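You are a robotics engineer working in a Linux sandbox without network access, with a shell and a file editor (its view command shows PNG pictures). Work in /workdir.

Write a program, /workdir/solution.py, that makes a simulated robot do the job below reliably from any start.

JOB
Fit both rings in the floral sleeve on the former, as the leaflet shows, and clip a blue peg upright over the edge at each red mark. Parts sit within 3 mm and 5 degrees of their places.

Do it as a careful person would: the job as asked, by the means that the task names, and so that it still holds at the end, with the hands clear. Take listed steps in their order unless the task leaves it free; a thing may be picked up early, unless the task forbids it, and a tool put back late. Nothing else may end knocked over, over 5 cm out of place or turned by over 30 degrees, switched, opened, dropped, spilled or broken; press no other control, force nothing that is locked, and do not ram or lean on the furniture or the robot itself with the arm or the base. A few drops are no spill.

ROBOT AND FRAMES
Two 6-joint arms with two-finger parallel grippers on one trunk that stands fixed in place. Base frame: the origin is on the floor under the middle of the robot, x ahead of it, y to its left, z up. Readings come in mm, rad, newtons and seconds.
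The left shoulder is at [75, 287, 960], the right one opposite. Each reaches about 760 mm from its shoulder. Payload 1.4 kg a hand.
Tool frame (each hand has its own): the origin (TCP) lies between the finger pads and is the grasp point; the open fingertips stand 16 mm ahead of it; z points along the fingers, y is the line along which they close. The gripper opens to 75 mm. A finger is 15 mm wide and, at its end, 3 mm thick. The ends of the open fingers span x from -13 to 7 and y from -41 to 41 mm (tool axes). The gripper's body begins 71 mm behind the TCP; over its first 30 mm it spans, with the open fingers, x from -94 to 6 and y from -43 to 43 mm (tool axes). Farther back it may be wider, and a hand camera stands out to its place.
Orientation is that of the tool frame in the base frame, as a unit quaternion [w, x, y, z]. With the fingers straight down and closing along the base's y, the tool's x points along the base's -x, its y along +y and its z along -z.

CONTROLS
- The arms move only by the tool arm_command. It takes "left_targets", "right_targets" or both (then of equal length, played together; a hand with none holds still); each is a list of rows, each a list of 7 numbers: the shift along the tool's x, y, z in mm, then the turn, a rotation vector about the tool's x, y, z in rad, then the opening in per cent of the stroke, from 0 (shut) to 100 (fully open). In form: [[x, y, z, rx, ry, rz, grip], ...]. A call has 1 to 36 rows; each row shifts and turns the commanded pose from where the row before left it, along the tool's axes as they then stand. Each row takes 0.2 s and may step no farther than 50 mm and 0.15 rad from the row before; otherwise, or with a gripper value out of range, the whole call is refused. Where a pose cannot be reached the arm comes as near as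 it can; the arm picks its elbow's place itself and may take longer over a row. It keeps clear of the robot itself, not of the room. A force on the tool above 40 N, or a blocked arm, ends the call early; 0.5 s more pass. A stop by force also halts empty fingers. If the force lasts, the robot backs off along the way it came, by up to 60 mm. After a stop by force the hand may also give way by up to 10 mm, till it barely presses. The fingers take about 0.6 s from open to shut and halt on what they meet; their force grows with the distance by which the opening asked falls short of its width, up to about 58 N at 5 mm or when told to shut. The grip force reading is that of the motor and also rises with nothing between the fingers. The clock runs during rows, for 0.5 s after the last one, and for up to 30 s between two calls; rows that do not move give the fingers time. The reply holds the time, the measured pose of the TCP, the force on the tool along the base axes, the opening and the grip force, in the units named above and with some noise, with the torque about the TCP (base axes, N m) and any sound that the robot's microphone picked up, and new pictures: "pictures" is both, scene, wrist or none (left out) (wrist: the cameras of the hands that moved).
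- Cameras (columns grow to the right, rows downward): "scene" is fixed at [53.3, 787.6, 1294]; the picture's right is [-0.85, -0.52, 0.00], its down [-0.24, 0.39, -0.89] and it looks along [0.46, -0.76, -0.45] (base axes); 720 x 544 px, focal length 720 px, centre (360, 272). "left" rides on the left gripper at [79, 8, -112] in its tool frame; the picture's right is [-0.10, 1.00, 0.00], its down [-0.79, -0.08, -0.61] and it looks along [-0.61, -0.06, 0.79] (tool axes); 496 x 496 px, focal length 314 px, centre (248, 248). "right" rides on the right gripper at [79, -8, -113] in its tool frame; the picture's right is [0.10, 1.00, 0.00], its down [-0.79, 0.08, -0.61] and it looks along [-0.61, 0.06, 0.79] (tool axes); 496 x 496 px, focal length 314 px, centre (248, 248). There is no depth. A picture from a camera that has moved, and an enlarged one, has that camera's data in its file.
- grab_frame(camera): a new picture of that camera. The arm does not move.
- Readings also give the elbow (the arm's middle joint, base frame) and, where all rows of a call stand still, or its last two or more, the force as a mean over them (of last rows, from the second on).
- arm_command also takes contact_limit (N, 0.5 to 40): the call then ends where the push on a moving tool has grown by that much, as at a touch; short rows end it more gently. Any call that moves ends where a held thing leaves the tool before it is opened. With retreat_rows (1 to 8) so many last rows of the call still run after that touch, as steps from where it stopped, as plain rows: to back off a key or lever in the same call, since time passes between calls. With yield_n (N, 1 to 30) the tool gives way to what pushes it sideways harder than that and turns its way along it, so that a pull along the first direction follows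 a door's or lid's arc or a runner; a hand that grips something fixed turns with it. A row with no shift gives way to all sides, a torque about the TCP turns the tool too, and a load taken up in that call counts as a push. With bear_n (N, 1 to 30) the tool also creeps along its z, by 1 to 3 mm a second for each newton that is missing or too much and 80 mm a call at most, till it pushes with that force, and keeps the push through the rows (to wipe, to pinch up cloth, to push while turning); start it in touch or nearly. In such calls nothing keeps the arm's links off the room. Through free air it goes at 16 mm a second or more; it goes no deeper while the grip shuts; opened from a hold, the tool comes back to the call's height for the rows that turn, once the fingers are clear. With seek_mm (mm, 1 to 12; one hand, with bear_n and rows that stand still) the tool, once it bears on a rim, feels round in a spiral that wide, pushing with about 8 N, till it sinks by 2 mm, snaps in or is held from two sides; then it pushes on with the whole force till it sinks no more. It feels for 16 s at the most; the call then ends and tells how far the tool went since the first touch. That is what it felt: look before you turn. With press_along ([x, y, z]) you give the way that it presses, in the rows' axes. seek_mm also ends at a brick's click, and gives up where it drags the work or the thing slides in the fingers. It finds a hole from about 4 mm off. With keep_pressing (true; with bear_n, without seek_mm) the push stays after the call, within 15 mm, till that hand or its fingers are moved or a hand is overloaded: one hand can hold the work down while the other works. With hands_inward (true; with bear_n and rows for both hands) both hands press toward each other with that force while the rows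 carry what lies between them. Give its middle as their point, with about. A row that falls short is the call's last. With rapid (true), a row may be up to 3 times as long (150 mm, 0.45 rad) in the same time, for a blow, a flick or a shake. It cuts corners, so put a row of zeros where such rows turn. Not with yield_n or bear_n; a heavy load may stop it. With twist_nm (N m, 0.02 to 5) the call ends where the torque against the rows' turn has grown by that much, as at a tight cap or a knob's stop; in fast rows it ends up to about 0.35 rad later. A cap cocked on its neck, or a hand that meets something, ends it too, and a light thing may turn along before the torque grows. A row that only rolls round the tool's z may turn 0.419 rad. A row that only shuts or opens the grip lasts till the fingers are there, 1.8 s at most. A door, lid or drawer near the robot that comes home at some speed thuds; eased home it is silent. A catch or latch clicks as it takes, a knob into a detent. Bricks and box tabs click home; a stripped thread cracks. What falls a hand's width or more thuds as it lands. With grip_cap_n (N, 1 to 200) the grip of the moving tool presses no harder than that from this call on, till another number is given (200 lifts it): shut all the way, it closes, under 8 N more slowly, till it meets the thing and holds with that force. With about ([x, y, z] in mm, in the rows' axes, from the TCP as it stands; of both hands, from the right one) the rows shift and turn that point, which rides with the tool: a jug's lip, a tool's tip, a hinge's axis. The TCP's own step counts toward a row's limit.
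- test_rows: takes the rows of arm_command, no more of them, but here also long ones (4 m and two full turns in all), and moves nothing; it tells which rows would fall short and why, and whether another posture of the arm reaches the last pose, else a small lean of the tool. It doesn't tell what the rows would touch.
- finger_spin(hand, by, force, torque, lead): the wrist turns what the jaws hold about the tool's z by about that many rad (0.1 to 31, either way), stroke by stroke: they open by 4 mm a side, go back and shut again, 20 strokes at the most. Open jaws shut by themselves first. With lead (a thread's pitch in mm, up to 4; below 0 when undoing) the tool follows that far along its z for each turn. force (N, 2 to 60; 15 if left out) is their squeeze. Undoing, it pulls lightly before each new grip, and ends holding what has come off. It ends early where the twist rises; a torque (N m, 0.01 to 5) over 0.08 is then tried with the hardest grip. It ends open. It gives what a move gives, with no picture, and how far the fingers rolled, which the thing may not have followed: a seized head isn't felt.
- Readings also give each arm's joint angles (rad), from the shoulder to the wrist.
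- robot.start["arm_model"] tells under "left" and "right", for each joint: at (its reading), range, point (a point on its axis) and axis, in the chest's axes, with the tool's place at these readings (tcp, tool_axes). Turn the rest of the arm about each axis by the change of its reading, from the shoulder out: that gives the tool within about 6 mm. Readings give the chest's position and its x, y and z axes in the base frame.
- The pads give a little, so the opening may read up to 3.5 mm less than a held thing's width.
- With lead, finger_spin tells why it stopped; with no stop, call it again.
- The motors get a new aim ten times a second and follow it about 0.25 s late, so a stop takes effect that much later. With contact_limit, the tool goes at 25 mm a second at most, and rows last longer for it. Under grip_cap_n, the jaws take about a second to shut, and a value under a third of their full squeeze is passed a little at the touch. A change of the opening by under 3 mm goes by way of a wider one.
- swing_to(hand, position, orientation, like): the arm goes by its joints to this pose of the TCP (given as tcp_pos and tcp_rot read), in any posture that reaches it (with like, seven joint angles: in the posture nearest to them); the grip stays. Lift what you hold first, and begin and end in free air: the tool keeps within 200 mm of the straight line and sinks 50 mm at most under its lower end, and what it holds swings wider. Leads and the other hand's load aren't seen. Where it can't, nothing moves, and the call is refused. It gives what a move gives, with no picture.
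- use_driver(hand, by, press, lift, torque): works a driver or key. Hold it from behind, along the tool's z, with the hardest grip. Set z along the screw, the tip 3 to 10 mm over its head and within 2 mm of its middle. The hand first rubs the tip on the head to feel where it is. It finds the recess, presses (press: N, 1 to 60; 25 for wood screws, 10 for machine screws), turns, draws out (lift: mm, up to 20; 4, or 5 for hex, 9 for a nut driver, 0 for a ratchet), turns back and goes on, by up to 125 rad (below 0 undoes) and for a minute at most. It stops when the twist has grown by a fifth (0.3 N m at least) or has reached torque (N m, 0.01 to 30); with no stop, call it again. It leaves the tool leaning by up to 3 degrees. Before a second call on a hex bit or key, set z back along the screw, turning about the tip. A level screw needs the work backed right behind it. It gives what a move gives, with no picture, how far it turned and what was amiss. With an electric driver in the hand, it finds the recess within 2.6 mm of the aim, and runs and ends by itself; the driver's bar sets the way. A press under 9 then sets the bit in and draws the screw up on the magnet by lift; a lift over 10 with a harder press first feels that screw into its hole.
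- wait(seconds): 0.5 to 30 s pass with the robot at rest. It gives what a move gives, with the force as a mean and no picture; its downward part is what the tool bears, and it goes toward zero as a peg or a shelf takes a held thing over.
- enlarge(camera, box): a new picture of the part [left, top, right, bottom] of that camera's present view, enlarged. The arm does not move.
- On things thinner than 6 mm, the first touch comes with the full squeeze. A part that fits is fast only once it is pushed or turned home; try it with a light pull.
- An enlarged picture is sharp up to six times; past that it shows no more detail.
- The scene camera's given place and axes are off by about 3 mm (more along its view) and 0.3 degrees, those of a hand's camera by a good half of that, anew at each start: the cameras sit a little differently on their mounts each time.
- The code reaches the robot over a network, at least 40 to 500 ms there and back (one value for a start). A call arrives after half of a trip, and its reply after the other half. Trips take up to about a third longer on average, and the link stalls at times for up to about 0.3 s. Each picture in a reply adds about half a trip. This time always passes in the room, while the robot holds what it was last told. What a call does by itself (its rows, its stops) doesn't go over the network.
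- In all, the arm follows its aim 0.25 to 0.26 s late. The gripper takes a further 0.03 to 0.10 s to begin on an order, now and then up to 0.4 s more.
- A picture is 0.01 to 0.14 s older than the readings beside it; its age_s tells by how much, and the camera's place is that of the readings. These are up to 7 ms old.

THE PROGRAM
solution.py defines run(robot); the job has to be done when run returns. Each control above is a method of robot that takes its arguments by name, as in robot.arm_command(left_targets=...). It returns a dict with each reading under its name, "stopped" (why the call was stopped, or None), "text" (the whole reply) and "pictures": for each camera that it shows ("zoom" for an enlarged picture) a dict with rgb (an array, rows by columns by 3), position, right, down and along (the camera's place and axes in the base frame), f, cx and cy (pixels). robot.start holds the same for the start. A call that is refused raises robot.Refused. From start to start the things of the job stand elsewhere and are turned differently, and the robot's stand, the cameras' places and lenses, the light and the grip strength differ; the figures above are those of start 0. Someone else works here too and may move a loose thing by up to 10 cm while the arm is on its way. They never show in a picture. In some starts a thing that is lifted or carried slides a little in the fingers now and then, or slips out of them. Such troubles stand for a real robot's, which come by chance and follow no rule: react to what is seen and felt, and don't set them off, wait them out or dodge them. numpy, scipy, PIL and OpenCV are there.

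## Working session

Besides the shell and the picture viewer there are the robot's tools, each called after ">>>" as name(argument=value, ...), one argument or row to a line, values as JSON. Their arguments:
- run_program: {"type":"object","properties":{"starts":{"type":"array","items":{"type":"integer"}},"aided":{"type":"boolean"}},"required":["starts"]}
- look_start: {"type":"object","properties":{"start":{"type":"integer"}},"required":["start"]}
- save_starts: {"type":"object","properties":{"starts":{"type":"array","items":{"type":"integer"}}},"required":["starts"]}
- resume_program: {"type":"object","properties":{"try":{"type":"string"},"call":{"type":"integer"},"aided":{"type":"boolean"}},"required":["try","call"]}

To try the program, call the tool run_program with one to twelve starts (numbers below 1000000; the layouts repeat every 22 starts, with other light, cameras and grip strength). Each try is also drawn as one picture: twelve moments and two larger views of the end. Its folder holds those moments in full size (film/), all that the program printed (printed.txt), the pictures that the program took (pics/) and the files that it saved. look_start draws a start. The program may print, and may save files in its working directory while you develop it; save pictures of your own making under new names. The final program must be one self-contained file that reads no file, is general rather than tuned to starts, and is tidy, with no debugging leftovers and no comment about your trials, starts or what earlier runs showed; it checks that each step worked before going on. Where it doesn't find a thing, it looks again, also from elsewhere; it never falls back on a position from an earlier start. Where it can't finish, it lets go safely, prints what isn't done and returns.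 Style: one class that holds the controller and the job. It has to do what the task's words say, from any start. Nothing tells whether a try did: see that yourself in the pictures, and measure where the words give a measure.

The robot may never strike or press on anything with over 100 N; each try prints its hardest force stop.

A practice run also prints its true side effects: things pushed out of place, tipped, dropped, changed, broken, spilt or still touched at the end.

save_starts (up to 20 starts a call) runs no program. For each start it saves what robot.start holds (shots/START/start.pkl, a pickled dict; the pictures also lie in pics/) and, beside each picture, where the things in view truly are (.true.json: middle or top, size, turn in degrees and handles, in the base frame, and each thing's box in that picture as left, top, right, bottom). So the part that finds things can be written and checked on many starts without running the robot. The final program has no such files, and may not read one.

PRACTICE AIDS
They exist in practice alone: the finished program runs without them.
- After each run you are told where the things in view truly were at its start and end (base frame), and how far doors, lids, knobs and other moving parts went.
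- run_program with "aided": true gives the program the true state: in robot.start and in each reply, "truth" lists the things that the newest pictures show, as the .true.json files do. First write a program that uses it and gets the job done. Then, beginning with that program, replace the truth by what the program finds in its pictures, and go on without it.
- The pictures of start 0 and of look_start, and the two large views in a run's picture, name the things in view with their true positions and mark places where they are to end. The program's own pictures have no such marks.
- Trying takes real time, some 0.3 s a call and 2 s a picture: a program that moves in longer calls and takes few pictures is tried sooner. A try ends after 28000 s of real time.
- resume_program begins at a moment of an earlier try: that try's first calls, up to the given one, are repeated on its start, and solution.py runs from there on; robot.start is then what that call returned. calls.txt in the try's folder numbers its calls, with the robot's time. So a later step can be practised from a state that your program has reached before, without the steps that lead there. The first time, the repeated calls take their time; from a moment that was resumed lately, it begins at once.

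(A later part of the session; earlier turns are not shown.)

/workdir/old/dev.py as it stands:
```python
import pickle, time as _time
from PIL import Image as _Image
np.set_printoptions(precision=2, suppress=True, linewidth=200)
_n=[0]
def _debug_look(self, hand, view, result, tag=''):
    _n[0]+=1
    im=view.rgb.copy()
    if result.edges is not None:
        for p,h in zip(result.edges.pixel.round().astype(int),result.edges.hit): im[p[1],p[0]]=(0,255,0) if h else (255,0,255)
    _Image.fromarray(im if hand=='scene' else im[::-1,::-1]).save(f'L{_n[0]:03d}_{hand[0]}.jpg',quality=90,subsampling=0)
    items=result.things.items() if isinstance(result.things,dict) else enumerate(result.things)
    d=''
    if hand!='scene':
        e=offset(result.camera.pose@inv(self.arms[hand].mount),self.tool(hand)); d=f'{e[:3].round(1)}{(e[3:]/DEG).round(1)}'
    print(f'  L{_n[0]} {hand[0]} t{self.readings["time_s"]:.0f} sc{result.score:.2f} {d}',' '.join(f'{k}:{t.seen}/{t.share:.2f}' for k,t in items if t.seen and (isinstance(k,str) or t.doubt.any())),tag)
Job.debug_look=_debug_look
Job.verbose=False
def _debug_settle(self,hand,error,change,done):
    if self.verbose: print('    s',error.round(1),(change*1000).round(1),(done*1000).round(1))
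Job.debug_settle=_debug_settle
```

```bash
cd /workdir && cat job.py
```

```text
    # ------------------------------------------------------------ finding things

    def furnish(self):
        """The kit as it is laid out on its board."""
        flat = doubt([0.3, 0.3, 0], [0, 0, 0.2])
        self.world = {'board': thing(board_solids(), np.eye(4)),
                      'former': thing(former_solids(), np.eye(4), doubt([0.5, 0.5, 0], [0, 0, 1]), flat),
                      'plain': thing(ring_solids(False), pose(PLAIN_REST), doubt([1, 1, 0], 0), flat),
                      'spoked': thing(ring_solids(True), pose(SPOKED_REST), doubt([1, 1, 0], [0, 0, 1]), flat)}
        self.world.update({slot: thing(peg_solids(PEG_ON_RAIL), racked_peg(slot)) for slot in range(9)})

    def board_from(self, hand, view):
        """Looks for the board in a picture, beginning at its row of blue pegs."""
        arm = self.arms[hand]
        eye = forward(arm.chain, arm.q)[0] @ arm.mount
        rack = np.mean(PEG_SLOTS, 0)
        for pixels in blue_patches(view):
            points = cast(view, eye, pixels, BOARD_HEIGHT + rack[2])
            along = np.linalg.eigh(np.cov(points[:, :2].T))[1][:, 1]
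            ends = np.percentile(points[:, :2] @ along, [1, 99])
            if not 150 < ends[1] - ends[0] < 450:
                continue
            middle = points.mean(0) + np.r_[along, 0] * (ends.mean() - points.mean(0)[:2] @ along)
            facing = wrap(bearing(along) + np.pi / 2, np.pi)
            for yaw in facing + np.array([0, -7, 7, 180]) * DEG:
                place = inv(pose(middle, yaw=yaw) @ pose(-rack)) @ eye
                lever = carry(place[:3, 3] - rack)
                camera = Rec(pose=place, doubt=lever @ doubt(12, 3) @ lever.T, screens=self.camera(hand).screens)
                result = fit(view, camera, list(self.world.values()))
                self.debug_look(hand, view, result)
                if found(result.things[0], 0.72, 200) and found(result.things[1], 0.8, 150):
                    yaw = yaw_of(eye @ inv(result.camera.pose))
                    self.board = pose(eye[:3, 3], yaw=yaw) @ pose(-result.camera.pose[:3, 3])
                    self.learn(hand, result.camera.pose @ inv(arm.mount), result.camera.pose[:3, 3], result.camera.doubt)
                    return True
        return False

    def register(self, hand):
        """Ties the second arm's readings to the board; its first picture may lie far from where it is expected."""
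        arm = self.arms[hand]
        for aside, distance in ((0, 480), (-15, 420), (15, 520)):
            self.go(hand, self.vantage(hand, np.array([-40, 0, 40.0]), aside * DEG, distance))
            view, camera = self.snap(hand), self.camera(hand)
            for pan, nod in sorted(product((0, -6, 6), (0, -6, 6)), key=np.linalg.norm):
                seed = moved(camera, camera.pose @ pose(axes=turn(np.array([nod, pan, 0]) * DEG)))
                result = self.match(hand, view, seed, self.world)
                self.debug_look(hand, view, result)
                if found(result.things['board'], 0.72, 150) and found(result.things['former'], 0.8, 200):
                    self.learn(hand, result.camera.pose @ inv(arm.mount), result.camera.pose[:3, 3], result.camera.doubt)
                    return view
        raise Trouble(f'the {hand} camera does not find the board')

    def survey(self):
        """Finds the board, and ties both arms to it."""
        def scan(hand, y, heading):
            place = pose([330, y, BOARD_HEIGHT + 280], tool_axes(heading * DEG, 15 * DEG))
            self.swing(hand, inverse(self.arms[hand].chain, place)[0])
            return self.snap(hand)

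        self.furnish()
        calibrated = self.calibrate_camera('left', scan('left', 330, 0))
        for y, heading in ((-300, 10), (-340, 25), (-380, -5), (-200, 25), (-200, -15)):
            view = scan('right', y, heading)
            self.calibrate_camera('right', view)
            if self.board_from('right', view):
                break
        else:
            raise Trouble('the board is not found')
        view = self.register('left')
        if not calibrated:
            self.calibrate_camera('left', view)
        self.world['sleeve'] = thing(sleeve_solids(), pose([0, 190, 0]), doubt([3, 3, 0], 0), doubt([0.3, 0.3, 0], 0))
        self.locate('left', 'sleeve')

    def sweep(self, hand, name, sight, radius):
        """Searches a picture for a thing that is not where it was, within that radius."""
        item = self.world[name]
        grid = np.array(list(product(np.arange(-radius, radius + 1, 45.0), repeat=2)))
        best = None
        for x, y in grid[np.argsort(np.linalg.norm(grid, axis=1))]:
            height, unsure = (0, doubt([18, 18, 0], 0)) if name == 'sleeve' else (9, doubt([18, 18, 6], [3, 3, 0]))
            place = item.pose[:3, 3] * [1, 1, 0] + [x, y, height]
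            if np.hypot(x, y) > radius + 15 or np.hypot(*place[:2]) < 90:
                continue
            for yaw in np.array([0, 40, 80] if name == 'spoked' else [0]) * DEG:
                seed = moved(item, pose(place, yaw=yaw_of(item.pose) + yaw), unsure + doubt(0, [0, 0, 10 * (name == 'spoked')]))
                trial = self.match(hand, sight.view, sight.camera, {name: seed})
                if found(trial.things[name], 0.7, 100) and (best is None or trial.score > best.score):
                    best = trial
            if best and best.things[name].share > 0.93:
                break
        if best:
            self.debug_look(hand, sight.view, best)
            self.world[name] = best.things[name]
        return best is not None

    def locate(self, hand, name):
        """Looks at a loose thing, and for it if it has been moved."""
        for aside, distance, radius in ((0, 400, 135), (20, 470, 180), (-20, 520, 270)):
            target = self.world[name].pose[:3, 3] * [1, 1, 0] + Z * 40
            self.go(hand, self.vantage(hand, target, aside * DEG, distance, 45 * DEG))
            sight = self.look(hand)
            if sight.good and (found(self.world[name], 0.85, 100) or self.sweep(hand, name, sight, radius)):
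                return
        raise Trouble(f'the {NAMES[name]} is not found')

    # ------------------------------------------------------------ picking up and setting down

    def take(self, hand, name, grasp, width):
        """Comes down on a thing from above, looks whether it is still there, and shuts the fingers on it."""
        arm = self.arms[hand]
        arm.grip = 100 * width / STROKE
        before = self.world[name].pose
        self.go(hand, raised(grasp, max(self.tool(hand)[2, 3] - grasp[2, 3] - 60, 130)), raised(grasp, 55))
        for height in (22, 0):
            self.look(hand)
            item = self.world[name]
            if not found(item, 0.62) or np.linalg.norm(item.pose[:3, 3] - before[:3, 3]) > 8:
                self.go(hand, raised(grasp, 130))
                raise Trouble(f'the {NAMES[name]} has moved')
            goal = raised(pose(item.pose[:3, 3] - before[:3, 3]) @ grasp, height)
            if height:
                self.go(hand, goal, pace=20)
        self.settle(hand, raised(goal, 18), spread([2, 1.5, 6], 2), CORNER, tool_axes(bearing(goal[:3, 1]) - np.pi / 2, 0))
        self.rise(hand, goal[2, 3] - self.tool(hand)[2, 3] + 1)
        self.settle(hand, goal, spread([2, 1.5, 1], 1.5), CORNER, tool_axes(bearing(goal[:3, 1]) - np.pi / 2, 0), tries=3)
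        self.set_grip(hand, 0)
        self.debug('grip', self.width(hand), self.readings[hand + '_finger_force'])
        tool = self.tool(hand)
        sideways = ((apply(tool, CORNER) - apply(goal, CORNER)) @ tool[:3, 1]) * tool[:3, 1]
        item = self.world.pop(name)
        arm.held, arm.load = name, reframed(moved(item, pose(sideways) @ item.pose), inv(tool))
        arm.load.slack = doubt(0.3, 0.3)
        self.unsure_hold(hand)

    def unsure_hold(self, hand, shift=1.0, turn_deg=3.0):
        """Allows for the held thing having slid or turned between the finger tips."""
        load = self.arms[hand].load
        lever = carry(load.pose[:3, 3] - CORNER)
        load.doubt = lever @ doubt(shift, turn_deg) @ lever.T

    def let_go(self, hand, width):
        arm = self.arms[hand]
        name, item = arm.held, self.carried(hand)
        self.set_grip(hand, width)
        self.world[name], arm.held, arm.load = item, None, None

    def holding(self, hand, place):
        """The tool's pose that puts a round thing that it holds upright there, without turning it round."""
        load = self.carried(hand)
        upright = turn(np.cross(load.pose[:3, 2], Z)) @ load.pose[:3, :3]
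        return pose(place, upright) @ inv(self.arms[hand].load.pose)

    def watch(self, hand, point, size, own=True):
        """Looks at what the hand holds with the other hand's camera and with its own."""
        load, sightings = self.arms[hand].held, []
        for eye in [hand] * own + [other(hand)]:
            self.look(eye, *((None, None) if eye == hand else (point, size)))
            sightings.append(found(self.arms[hand].load, 0.55))
        if not any(sightings):
            raise Trouble(f'the {NAMES.get(load, "peg")} is not in the fingers')

    def rim_plan(self, hand, name, radius, height, depth, lowest, steepest):
        """A pinch on a round thing's edge, and the heading with which it can be brought down on the former."""
        facing = bearing(-self.shoulder(hand))
        tilts = np.arange(30, 80, 2) * DEG
        options = [(next((t for t in tilts if self.reaches(hand, rim_pinch(radius, lowest + height, depth, h, -1, t), spare=14)), 9), h)
                   for h in facing - np.array([35, 30, 25, 20]) * DEG]
        need, heading = min(options)
        place = self.world[name].pose
        best = None
        for tilt in np.arange(min(need, steepest), steepest + 1e-3, 3 * DEG):
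            for aside in np.array([0, -12, 12, -24, 24, -36, -48, -60]) * DEG:
                toward = bearing(place[:3, 3] - self.shoulder(hand)) - yaw_of(place)
                grasp = place @ rim_pinch(radius, height, depth, toward - 12 * DEG + aside, -1, tilt)
                if self.reaches(hand, grasp, raised(grasp, 55)):
                    room = min(self.clearance(hand, grasp, 22, name), 6)
                    if best is None or room > best[0] + 0.5:
                        best = room, grasp, tilt
            if best and best[0] >= 6:
                break
        if best is None or best[0] < 0.5:
            raise Trouble(f'the {NAMES[name]} cannot be reached')
        self.debug('plan', name, need / DEG, heading / DEG, best[0], best[2] / DEG)
        return best[1], heading

    def lower_round(self, hand, heading, height):
        """Carries the held ring or sleeve over the former's posts and down round them to that height."""
        arm = self.arms[hand]

        def stage(z, pitch):
            tool = self.holding(hand, self.world['former'].pose[:3, 3] + Z * z)
            tool = about(self.world['former'].pose[:3, 3], Z * wrap(heading + np.pi / 2 - bearing(tool[:3, 1]))) @ tool
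            return self.leaned(hand, tool, apply(tool, arm.load.pose[:3, 3]))

        above = POST_TOP + 35
        start = self.carried(hand).pose[:3, 3]
        self.rise(hand, 25)
        self.go(hand, self.leaned(hand, raised(self.tool(hand), above - start[2] - 25), start + Z * above), stage(above, 0))
        self.unsure_hold(hand, 1.5, 5)
        self.watch(hand, np.array([0, 0, 150.0]), 420)
        self.go(hand, stage(above - 15, 0), stage(100, 0), stage(height + 12, 0), pace=25)
        for attempt in range(5):
            self.watch(hand, np.array([0, 0, 60.0]), 260, own=attempt == 0)
            goal = stage(height, 0)
            error = offset(goal @ arm.load.pose, self.carried(hand).pose)
            self.debug('lower', error[:3], error[3:] / DEG)
            if np.hypot(*error[:2]) < 1.3 and abs(error[2]) < 2 and np.hypot(*error[3:5]) < 1 * DEG:
                break
            self.settle(hand, goal, spread([0.7, 0.7, 1.2], [0.6, 0.6, 3]), arm.load.pose[:3, 3])

    # ------------------------------------------------------------ the rings and the sleeve

    def on_former(self, name, height):
        """How far a thing lies from its place on the former, and how far it leans."""
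        place = self.world[name].pose
        error = place[:3, 3] - self.world['former'].pose[:3, 3] - Z * height
        self.debug('placed', name, error, lean_of(place) / DEG, self.world[name].seen, self.world[name].share)
        return np.hypot(*error[:2]), error[2], lean_of(place)

    def fit_plain_ring(self):
        self.go('right', self.vantage('right', Z * 80, 28 * DEG, 420))
        self.look('right')
        self.locate('left', 'plain')
        grasp, heading = self.rim_plan('left', 'plain', RING, 0, 5, STEP_TOP + 7, 58 * DEG)
        self.take('left', 'plain', grasp, 22)
        self.lower_round('left', heading, STEP_TOP + 7.5)
        self.let_go('left', 9)
        self.go('left', self.leaned('left', raised(self.tool('left'), 140), self.tool('left')[:3, 3] + Z * 140), pace=30)
        self.world['plain'] = moved(self.world['plain'], raised(self.world['former'].pose, LEDGE + WIRE + 1), doubt([1, 1, 2], [1.5, 1.5, 0]))
        self.look('right', Z * 30, 220)
        self.on_former('plain', LEDGE + WIRE)

    def fit_sleeve(self):
        self.locate('left', 'sleeve')
        grasp, heading = self.rim_plan('left', 'sleeve', SLEEVE - 0.3, SLEEVE_HEIGHT, 8, LEDGE + 10, 72 * DEG)
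        self.take('left', 'sleeve', grasp, 16)
        self.lower_round('left', heading, LEDGE + 9)
        self.rise('left', LEDGE - 3 - self.carried('left').pose[2, 3], pace=4)
        self.watch('left', Z * 70, 260, own=False)
        self.let_go('left', 12)
        self.rise('left', 25)
        self.world['sleeve'].doubt = doubt([1, 1, 1], [1, 1, 0])
        self.look('right', Z * 70, 260)
        self.on_former('sleeve', LEDGE)

    def fit_spoked_ring(self):
        hand = 'right'
        arm = self.arms[hand]
        self.go('left', self.vantage('left', Z * RIM, -8 * DEG, 400, 36 * DEG))
        self.look('left')
        self.locate(hand, 'spoked')
        rest, seat = self.world['spoked'].pose, raised(self.world['former'].pose, SEAT)
        seat = seat @ pose(yaw=120 * DEG * round((yaw_of(rest) - yaw_of(seat)) / (120 * DEG)))
        facing = bearing(-self.shoulder(hand)) - yaw_of(seat)
        holds = (pinch(Z * 3.0, facing + aside * DEG, tilt * DEG) for tilt in range(25, 63) for aside in (-5, 0, -10, -15))
        hold = next((h for h in holds if self.reaches(hand, rest @ h, raised(seat @ h, 10))
                     and self.clearance(hand, rest @ h, 54, 'spoked') > 1), None)
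        if hold is None:
            raise Trouble('the spoked ring cannot be brought to the former')
        self.debug('hold', np.arccos(-hold[2, 2]) / DEG, self.clearance(hand, rest @ hold, 54, 'spoked'))
        self.take(hand, 'spoked', rest @ hold, 54)

        def stage(z):
            middle = (self.world['former'].pose[:3, 3] + apply(self.world['sleeve'].pose, Z * SLEEVE_HEIGHT)) / 2
            place = pose([*middle[:2], SEAT + z], seat[:3, :3])
            return self.leaned(hand, place @ inv(arm.load.pose), place[:3, 3])

        self.rise(hand, 25)
        self.go(hand, raised(self.tool(hand), SEAT + 25 - rest[2, 3]), stage(45), stage(24))
        self.unsure_hold(hand, 1.5, 3)
        for attempt in range(5):
            self.watch(hand, Z * RIM, 220, own=attempt == 0)
            error = offset(stage(12) @ arm.load.pose, self.carried(hand).pose)
            self.debug('lower', error[:3], error[3:] / DEG)
            if np.hypot(*error[:2]) < 1.2 and abs(error[2]) < 3 and np.linalg.norm(error[3:]) < 1.5 * DEG:
                break
            self.settle(hand, stage(12), spread([0.7, 0.7, 2], 0.8), arm.load.pose[:3, 3])
        self.rise(hand, SEAT - 4 - self.carried(hand).pose[2, 3], pace=4)
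        self.watch(hand, Z * RIM, 220, own=False)
        self.let_go(hand, 52)
        self.rise(hand, 30)
        self.world['spoked'].doubt = doubt(1, 1)
        self.world['sleeve'].doubt = doubt([1, 1, 0.5], [0.5, 0.5, 0])
        self.look('left', Z * RIM, 220)
        self.on_former('spoked', SEAT)
        self.on_former('sleeve', LEDGE)
```

```bash
cd /workdir && cat pegs.py dev.py build.py m2.py m3.py
```

```text
    # ------------------------------------------------------------ the pegs

    def mark_angle(self, mark):
        return yaw_of(self.world['spoked'].pose) + MARKS[mark]

    def peg_place(self, angle):
        """The pose of a peg that is clipped over the edge at that bearing from the ring's middle."""
        sleeve = self.world['sleeve'].pose
        x, y, _ = apply(inv(sleeve), self.world['spoked'].pose[:3, 3] + RING * spoke(angle))
        out = bearing((x, y))
        wall = apply(sleeve, SLEEVE * spoke(out) + Z * SLEEVE_HEIGHT)
        return pose(wall + Z * PEG_RISE, turn(Z * (out + yaw_of(sleeve))) @ turn(Y * PEG_ON_RAIL / 2))

    def least_tilt(self, hand, poses):
        """The least tilt at which the arm reaches all the poses that a function of the tilt gives."""
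        for tilt in np.arange(20, 84, 1.5) * DEG:
            if self.reaches(hand, *poses(tilt), spare=14):
                return tilt
        raise Trouble('a place is out of reach')

    def pick_peg(self, slot, tilt, askew):
        hand = 'right'
        arm = self.arms[hand]
        arm.grip = 100 * 24 / STROKE
        grasp = self.world[slot].pose @ pinch(Z * PEG_GRIP, askew - np.pi / 2, tilt)
        between = pinch(np.array([-160, -60, 215.0]), -15 * DEG, tilt)
        self.go(hand, between, raised(grasp, 70), raised(grasp, 22))
        self.look(hand)
        axes = self.world[slot].pose[:3, :3]
        self.settle(hand, raised(grasp, 22), spread([2, 1.2, 6], 1.5), CORNER, axes)
        self.rise(hand, grasp[2, 3] - self.tool(hand)[2, 3])
        self.settle(hand, grasp, spread([1.5, 1.2, 1.2], 1.5), CORNER, axes, tries=3)
        self.look(hand)
        self.set_grip(hand, 0)
        self.debug('grip', self.width(hand), self.readings[hand + '_finger_force'])
        rest = self.world.pop(slot).pose
        hold = inv(self.tool(hand)) @ rest @ pose(Z * PEG_GRIP, yaw=askew)
        hold[1, 3] = 0
        arm.held, arm.load = slot, thing(peg_solids(PEG_OPEN), hold @ pose(-Z * PEG_GRIP), slack=doubt(0.3, 0.3))
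        self.unsure_hold(hand)
        self.rise(hand, 24)
        self.look(hand, self.carried(hand).pose[:3, 3], 120)
        self.debug('hold', (inv(arm.load.pose) @ pose(CORNER))[:3, 3], rotvec((inv(arm.load.pose) @ inv(pinch(Z, -np.pi / 2, tilt)))[:3, :3]) / DEG)
        self.go(hand, raised(self.tool(hand), 45), between)

    def clip_peg(self, mark):
        hand = 'right'
        arm = self.arms[hand]

        def stage(z):
            return raised(self.peg_place(self.mark_angle(mark)), z) @ inv(arm.load.pose)

        def error(z):
            place = raised(self.peg_place(self.mark_angle(mark)), z)
            e = offset(np.eye(4), inv(place) @ self.carried(hand).pose)
            self.debug('peg error', e[:3], e[3:] / DEG)
            return e

        self.go(hand, stage(36), stage(24))
        self.unsure_hold(hand, 0.7, 1.5)
        for attempt in range(4):
            self.watch(hand, self.peg_place(self.mark_angle(mark))[:3, 3] * [0.5, 0.5, 0.9], 200, own=attempt == 0)
            within = spread([0.9, 1.2, 4], [1.5, 1.5, 2.5])
            if (np.abs(error(24)) < within).all():
                break
            self.settle(hand, stage(24), 0.7 * within, apply(arm.load.pose, -Z * 25), self.carried(hand).pose[:3, :3])
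        self.rise(hand, stage(0)[2, 3] - self.tool(hand)[2, 3], pace=5)
        self.watch(hand, self.peg_place(self.mark_angle(mark))[:3, 3] * [0.5, 0.5, 0.9], 200)
        error(0)
        self.settle(hand, stage(0), spread([1.2, 1.2, 1.0], 2), arm.load.pose[:3, 3], self.carried(hand).pose[:3, :3], tries=2)
        name = arm.held
        self.let_go(hand, 24)
        self.world[name] = thing(peg_solids(PEG_ON_RAIL), self.world[name].pose, doubt(1, 3), doubt(0.2, 0.3))
        self.rise(hand, 22)
        self.inspect(name, mark)

    def inspect(self, name, mark):
        place = self.peg_place(self.mark_angle(mark))
        self.look('right', place[:3, 3], 160)
        self.look('left', place[:3, 3] * [0.5, 0.5, 0.9], 200)
        e = offset(inv(self.peg_place(self.mark_angle(mark))) @ self.world[name].pose, np.eye(4))
        self.debug('peg placed', e[:3], e[3:] / DEG, self.world[name].share)
        self.on_former('spoked', SEAT)
        self.on_former('sleeve', LEDGE)

    def shade(self):
        """The names of the former and of all that is on it."""
        return [name for name, item in self.world.items() if name != 'board' and np.hypot(*item.pose[:2, 3]) < 90]

    def turn_former(self, start, angle, width, force):
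        hand = 'right'
        arm = self.arms[hand]
        axis = self.world['former'].pose[:3, 3]

        def arc(tilt, count=2):
            first = pose(axis) @ rim_pinch(SLEEVE - 2.5, RIM, 6, start - np.pi / 2, 1, tilt)
            return [about(axis, Z * part) @ first for part in np.linspace(0, angle, count)]

        path = arc(self.least_tilt(hand, arc), 9)
        arm.grip = 100 * width / STROKE
        self.go(hand, self.leaned(hand, raised(path[0], 62), path[0][:3, 3] + 62 * Z), pace=30)
        self.go(hand, self.leaned(hand, raised(path[0], 15), path[0][:3, 3] + 15 * Z), pace=20)
        self.look(hand)
        axes = turn(Z * start)
        self.settle(hand, raised(path[0], 15), spread([1.5, 1.5, 5], 1.2), CORNER, axes)
        self.rise(hand, path[0][2, 3] - self.tool(hand)[2, 3])
        self.settle(hand, path[0], spread([1.5, 1.5, 1.2], 1.2), CORNER, axes, tries=2)
        self.set_grip(hand, 0, grip_cap_n=force)
        self.debug('grip', self.width(hand), self.readings[hand + '_finger_force'])
        before = self.tool(hand)
        self.debug('pinch error', offset(before, path[0])[:3], offset(before, path[0])[3:] / DEG)
        self.go(hand, *[raised(p, -3) for p in path[1:]], pace=7)
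        self.debug('turned', offset(self.tool(hand), path[-1])[:3], offset(self.tool(hand), path[-1])[3:] / DEG, self.readings[hand + '_contact_force'], self.readings[hand + '_ft_torque'])
        turned = rotvec((self.tool(hand) @ inv(before))[:3, :3])[2]
        for name in self.shade():
            item = self.world[name]
            self.world[name] = moved(item, about(axis, Z * turned) @ item.pose, doubt([1, 1, 1], [1, 1, 3 * (name != 'sleeve')]))
        self.look('left', Z * 100, 260)
        self.on_former('spoked', SEAT)
        self.on_former('sleeve', LEDGE)
        self.set_grip(hand, width, grip_cap_n=200)
        self.go(hand, self.leaned(hand, raised(self.tool(hand), 70), self.tool(hand)[:3, 3] + 70 * Z), pace=20)
        self.look('left', Z * 100, 260)
        self.debug('former', self.world['former'].pose[:3, 3], yaw_of(self.world['former'].pose) / DEG, yaw_of(self.world['spoked'].pose) / DEG)
        self.on_former('spoked', SEAT)
        self.on_former('sleeve', LEDGE)
import pickle, base64, zlib, time as _time, traceback
from PIL import Image as _Image
np.set_printoptions(precision=2, suppress=True, linewidth=220)
_n=[0]
_log=open('log.txt','w',buffering=1)
def _debug(self,*a):
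    print(f'[{self.robot.count} t{self.readings.get("time_s",0):.0f}]',*[round(float(x),2) if isinstance(x,(float,np.floating)) else x for x in a],file=_log)
Job.debug=_debug
_last=[None,None]
def _debug_look(self, hand, view, result, load=None):
    if load is None or _last[0] is not view:
        _n[0]+=1; _last[0]=view; _last[1]=view.rgb.copy()
    im=_last[1]
    if result.edges is not None:
        for p,h in zip(result.edges.pixel.round().astype(int),result.edges.hit): im[p[1],p[0]]=((0,255,0) if load is None else (255,255,0)) if h else (255,0,255)
    _Image.fromarray(im[::-1,::-1]).save(f'L{_n[0]:03d}_{hand[0]}.jpg',quality=90,subsampling=0)
    items=result.things.items() if isinstance(result.things,dict) else zip(self.world,result.things)
    e=offset(result.camera.pose@inv(self.arms[hand].mount),self.tool(hand)) if load is None else offset(result.things['load'].pose,load.pose)
    self.debug(f'  L{_n[0]}{hand[0]} sc{result.score:.2f} {e[:3].round(1)}{(e[3:]/DEG).round(1)}',' '.join(f'{k}:{t.seen}/{t.share:.2f}' for k,t in items if t.seen and (isinstance(k,str) or t.doubt.any())))
Job.debug_look=_debug_look
Job.verbose=False
def _debug_settle(self,hand,error,change,done):
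    if self.verbose: self.debug('    s',error.round(1),(change*1000).round(1),(done*1000).round(1))
Job.debug_settle=_debug_settle
Job.debug_settled=lambda self,hand,n,e: self.debug('   settled',n,e[:3].round(1),(e[3:]/DEG).round(1))
def _debug_go(self,hand,goals):
    p=[self.solve(hand,g)[1:] for g in goals]
    if min(x[0] for x in p)<3 or min(x[1] for x in p)<0.0: self.debug('UNREACH',hand,np.array(p).round(2).tolist())
Job.debug_go=_debug_go
_sends=open('sends.txt','w',buffering=1)
def _debug_send(self,hand,n):
    a=self.arms[hand]; print(self.robot.count,int(hand=='right'),n,self.readings['time_s'],*a.aim.round(5),*a.q.round(5),*self.readings[hand+'_contact_force'],*self.readings[hand+'_ft_torque'],file=_sends)
Job.debug_send=_debug_send
class Counted:
    def __init__(s,robot,count=0): s._r=robot; s.count=count; s.start=robot.start; s.Refused=robot.Refused; s.truth={}
    def __getattr__(s,n):
        f=getattr(s._r,n)
        def g(*a,**k):
            s.count+=1
            return f(*a,**k)
        return g
def save(j,tag):
    d=dict(vars(j)); r=d.pop('robot'); d['readings']={k:v for k,v in d['readings'].items() if k not in('pictures','truth')}
    for a in j.arms.values(): a.lens=Rec(f=a.lens.f,centre=a.lens.centre,size=a.lens.size)
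    open(f'state_{r.count}_{tag}.pkl','wb').write(pickle.dumps((r.count,d))); j.debug('=== saved',tag)
def restore(robot,blob):
    count,d=pickle.loads(zlib.decompress(base64.b64decode(blob)))
    j=Job.__new__(Job); vars(j).update(d); j.robot=Counted(robot,count); return j
def begin(robot):
    return restore(robot,STATE) if STATE else Job(Counted(robot))
import sys,re,base64,zlib
# usage: build.py main.py [state.pkl]
files=['vis.py','arm.py','kit.py','core.py','job.py','pegs.py','dev.py',sys.argv[1]]
parts=[open(f).read() for f in files]
out=parts[0]
for f,p in zip(files[1:],parts[1:]):
    p=re.sub(r'^from (vis|arm|kit|core|job) import \*\n','',p,flags=re.M)
    out+=p if f in('job.py','pegs.py') else '\n\n'+p.lstrip('\n')
out+='\nSTATE=%r\n'%(base64.b64encode(zlib.compress(open(sys.argv[2],'rb').read())).decode() if len(sys.argv)>2 else '')
open('solution.py','w').write(out)
def run(robot):
    j=begin(robot); j.verbose=True
    j.world['former']=thing(former_solids(),j.world['former'].pose,j.world['former'].doubt,j.world['former'].slack)
    del j.world['plain']
    j.go('right',raised(j.tool('right'),30))
    j.turn_former(150*DEG,-40*DEG,16,200); save(j,'turn0')
    def cycle(slot,askew):
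        mark=int(np.argmin([abs(wrap(j.mark_angle(m)-STATION)) for m in range(9)]))
        place=j.peg_place(j.mark_angle(mark))
        tilt=j.least_tilt('right',lambda t:[raised(place,25)@pinch(Z*PEG_GRIP,-np.pi/2,t)])
        j.debug('tilt',tilt/DEG)
        j.pick_peg(slot,tilt,askew*DEG); save(j,'picked')
        j.clip_peg(mark); save(j,'clipped')
        j.turn_former(j.mark_angle(mark),-40*DEG,30,30)
        j.inspect(slot,mark); save(j,'turned')
    cycle(8,5)
    cycle(7,15)
K=np.array([80,80,80,10,10,10.])
def run(robot):
    j=begin(robot); j.verbose=True; h='right'; arm=j.arms[h]
    j.world['former']=thing(former_solids(),j.world['former'].pose,j.world['former'].doubt,j.world['former'].slack)
    del j.world['plain']
    axis=j.world['former'].pose[:3,3]
    def arc(t,n=2):
        first=pose(j.world['spoked'].pose[:3,3])@pinch(Z*3.0,42*DEG,t)
        return [about(first[:3,3]*0+j.world['spoked'].pose[:3,3],Z*a)@first for a in np.linspace(0,-40*DEG,n)]
    tilt=j.least_tilt(h,arc); j.debug('tilt',tilt/DEG); path=arc(tilt,9)
    up=j.leaned(h,raised(path[0],40),path[0][:3,3]+40*Z)
    j.go(h,j.leaned(h,raised(path[0],30),path[0][:3,3]+30*Z))
    j.swing(h,arm.q)
    j.debug('swing e',(arm.aim-arm.q)*1000)
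    def step(d,tag,rest=0):
        q=arm.q; j.send(h,[arm.aim+np.array(d)*1e-3],rest); j.debug(tag,np.array(d).round(1),'dq',((arm.q-q)*1000).round(1),'e',((arm.aim-arm.q)*1000).round(1))
    def wait():
        q=arm.q; j.note(j.robot.wait(seconds=0.5)); j.debug('wait',((arm.q-q)*1000).round(1))
    wait(); wait()
    for k in (0,1,2,3,4,5):
        d=np.eye(6)[k]
        step(d*25,'big'); wait()
        for _ in range(3): step(d*3,'small')
        step(-d*(2*FRICTION[k]*1000+5),'rev'); wait()
        for _ in range(2): step(-d*3,'small')
    j.go(h,raised(path[0],20)); j.look(h)
    j.settle(h,raised(path[0],20),spread([1.5,1.5,5],1.2),CORNER)
    j.rise(h,path[0][2,3]-j.tool(h)[2,3])
    j.settle(h,path[0],spread([1.5,1.5,1.5],1.2),CORNER,tries=2)
    j.set_grip(h,0); j.debug('grip',j.width(h)); save(j,'hub')
    def lead(q,P,T):
        tool,J=forward(arm.chain,q); J=carry(tool[:3,:3]@CORNER)@J
        return (J[2]*-P/1000+J[5]*-T)/K
    def report(tag):
        r=j.note(j.robot.wait(seconds=0.5)); e=offset(j.tool(h),t0)
        j.debug(tag,'F',r[h+'_contact_force'],r[h+'_ft_torque'],'tool',e[:3],e[3:]/DEG,'e',((arm.aim-arm.q)*1000).round(1))
    q0=arm.q.copy(); t0=j.tool(h)
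    report('P0')
    for P in (2,4,6):
        j.send(h,[q0+lead(q0,P,0)]*2); report(f'P{P}')
    j.look('left',Z*100,260)
    qs=np.array([j.solve(h,p)[0] for p in path]); qs=qs-qs[0]+q0
    for k in (2,4,6,8):
        before=j.tool(h)
        j.send(h,[q+lead(q,6,0.5) for q in np.linspace(qs[k-2],qs[k],6)[1:]]); report(f'turn{k}')
        turned=rotvec((j.tool(h)@inv(before))[:3,:3])[2]
        for name in j.shade():
            item=j.world[name]; j.world[name]=moved(item,about(axis,Z*turned*(0.5 if name=='former' else 1))@item.pose,doubt([1,1,1.5],[1,1,3*(name!='sleeve')]))
        j.look('left',Z*100,260)
        j.debug('former',j.world['former'].pose[:3,3],lean_of(j.world['former'].pose)/DEG,yaw_of(j.world['former'].pose)/DEG,yaw_of(j.world['spoked'].pose)/DEG)
        j.on_former('spoked',SEAT)
    q=arm.q.copy()
    j.send(h,[q+lead(q,3,0),q+lead(q,1,0)]); report('relax')
    j.set_grip(h,52); j.rise(h,20); j.look('left',Z*100,260)
    j.debug('former',j.world['former'].pose[:3,3],yaw_of(j.world['former'].pose)/DEG,yaw_of(j.world['spoked'].pose)/DEG)
    j.on_former('spoked',SEAT); j.on_former('sleeve',LEDGE); save(j,'turned')
```

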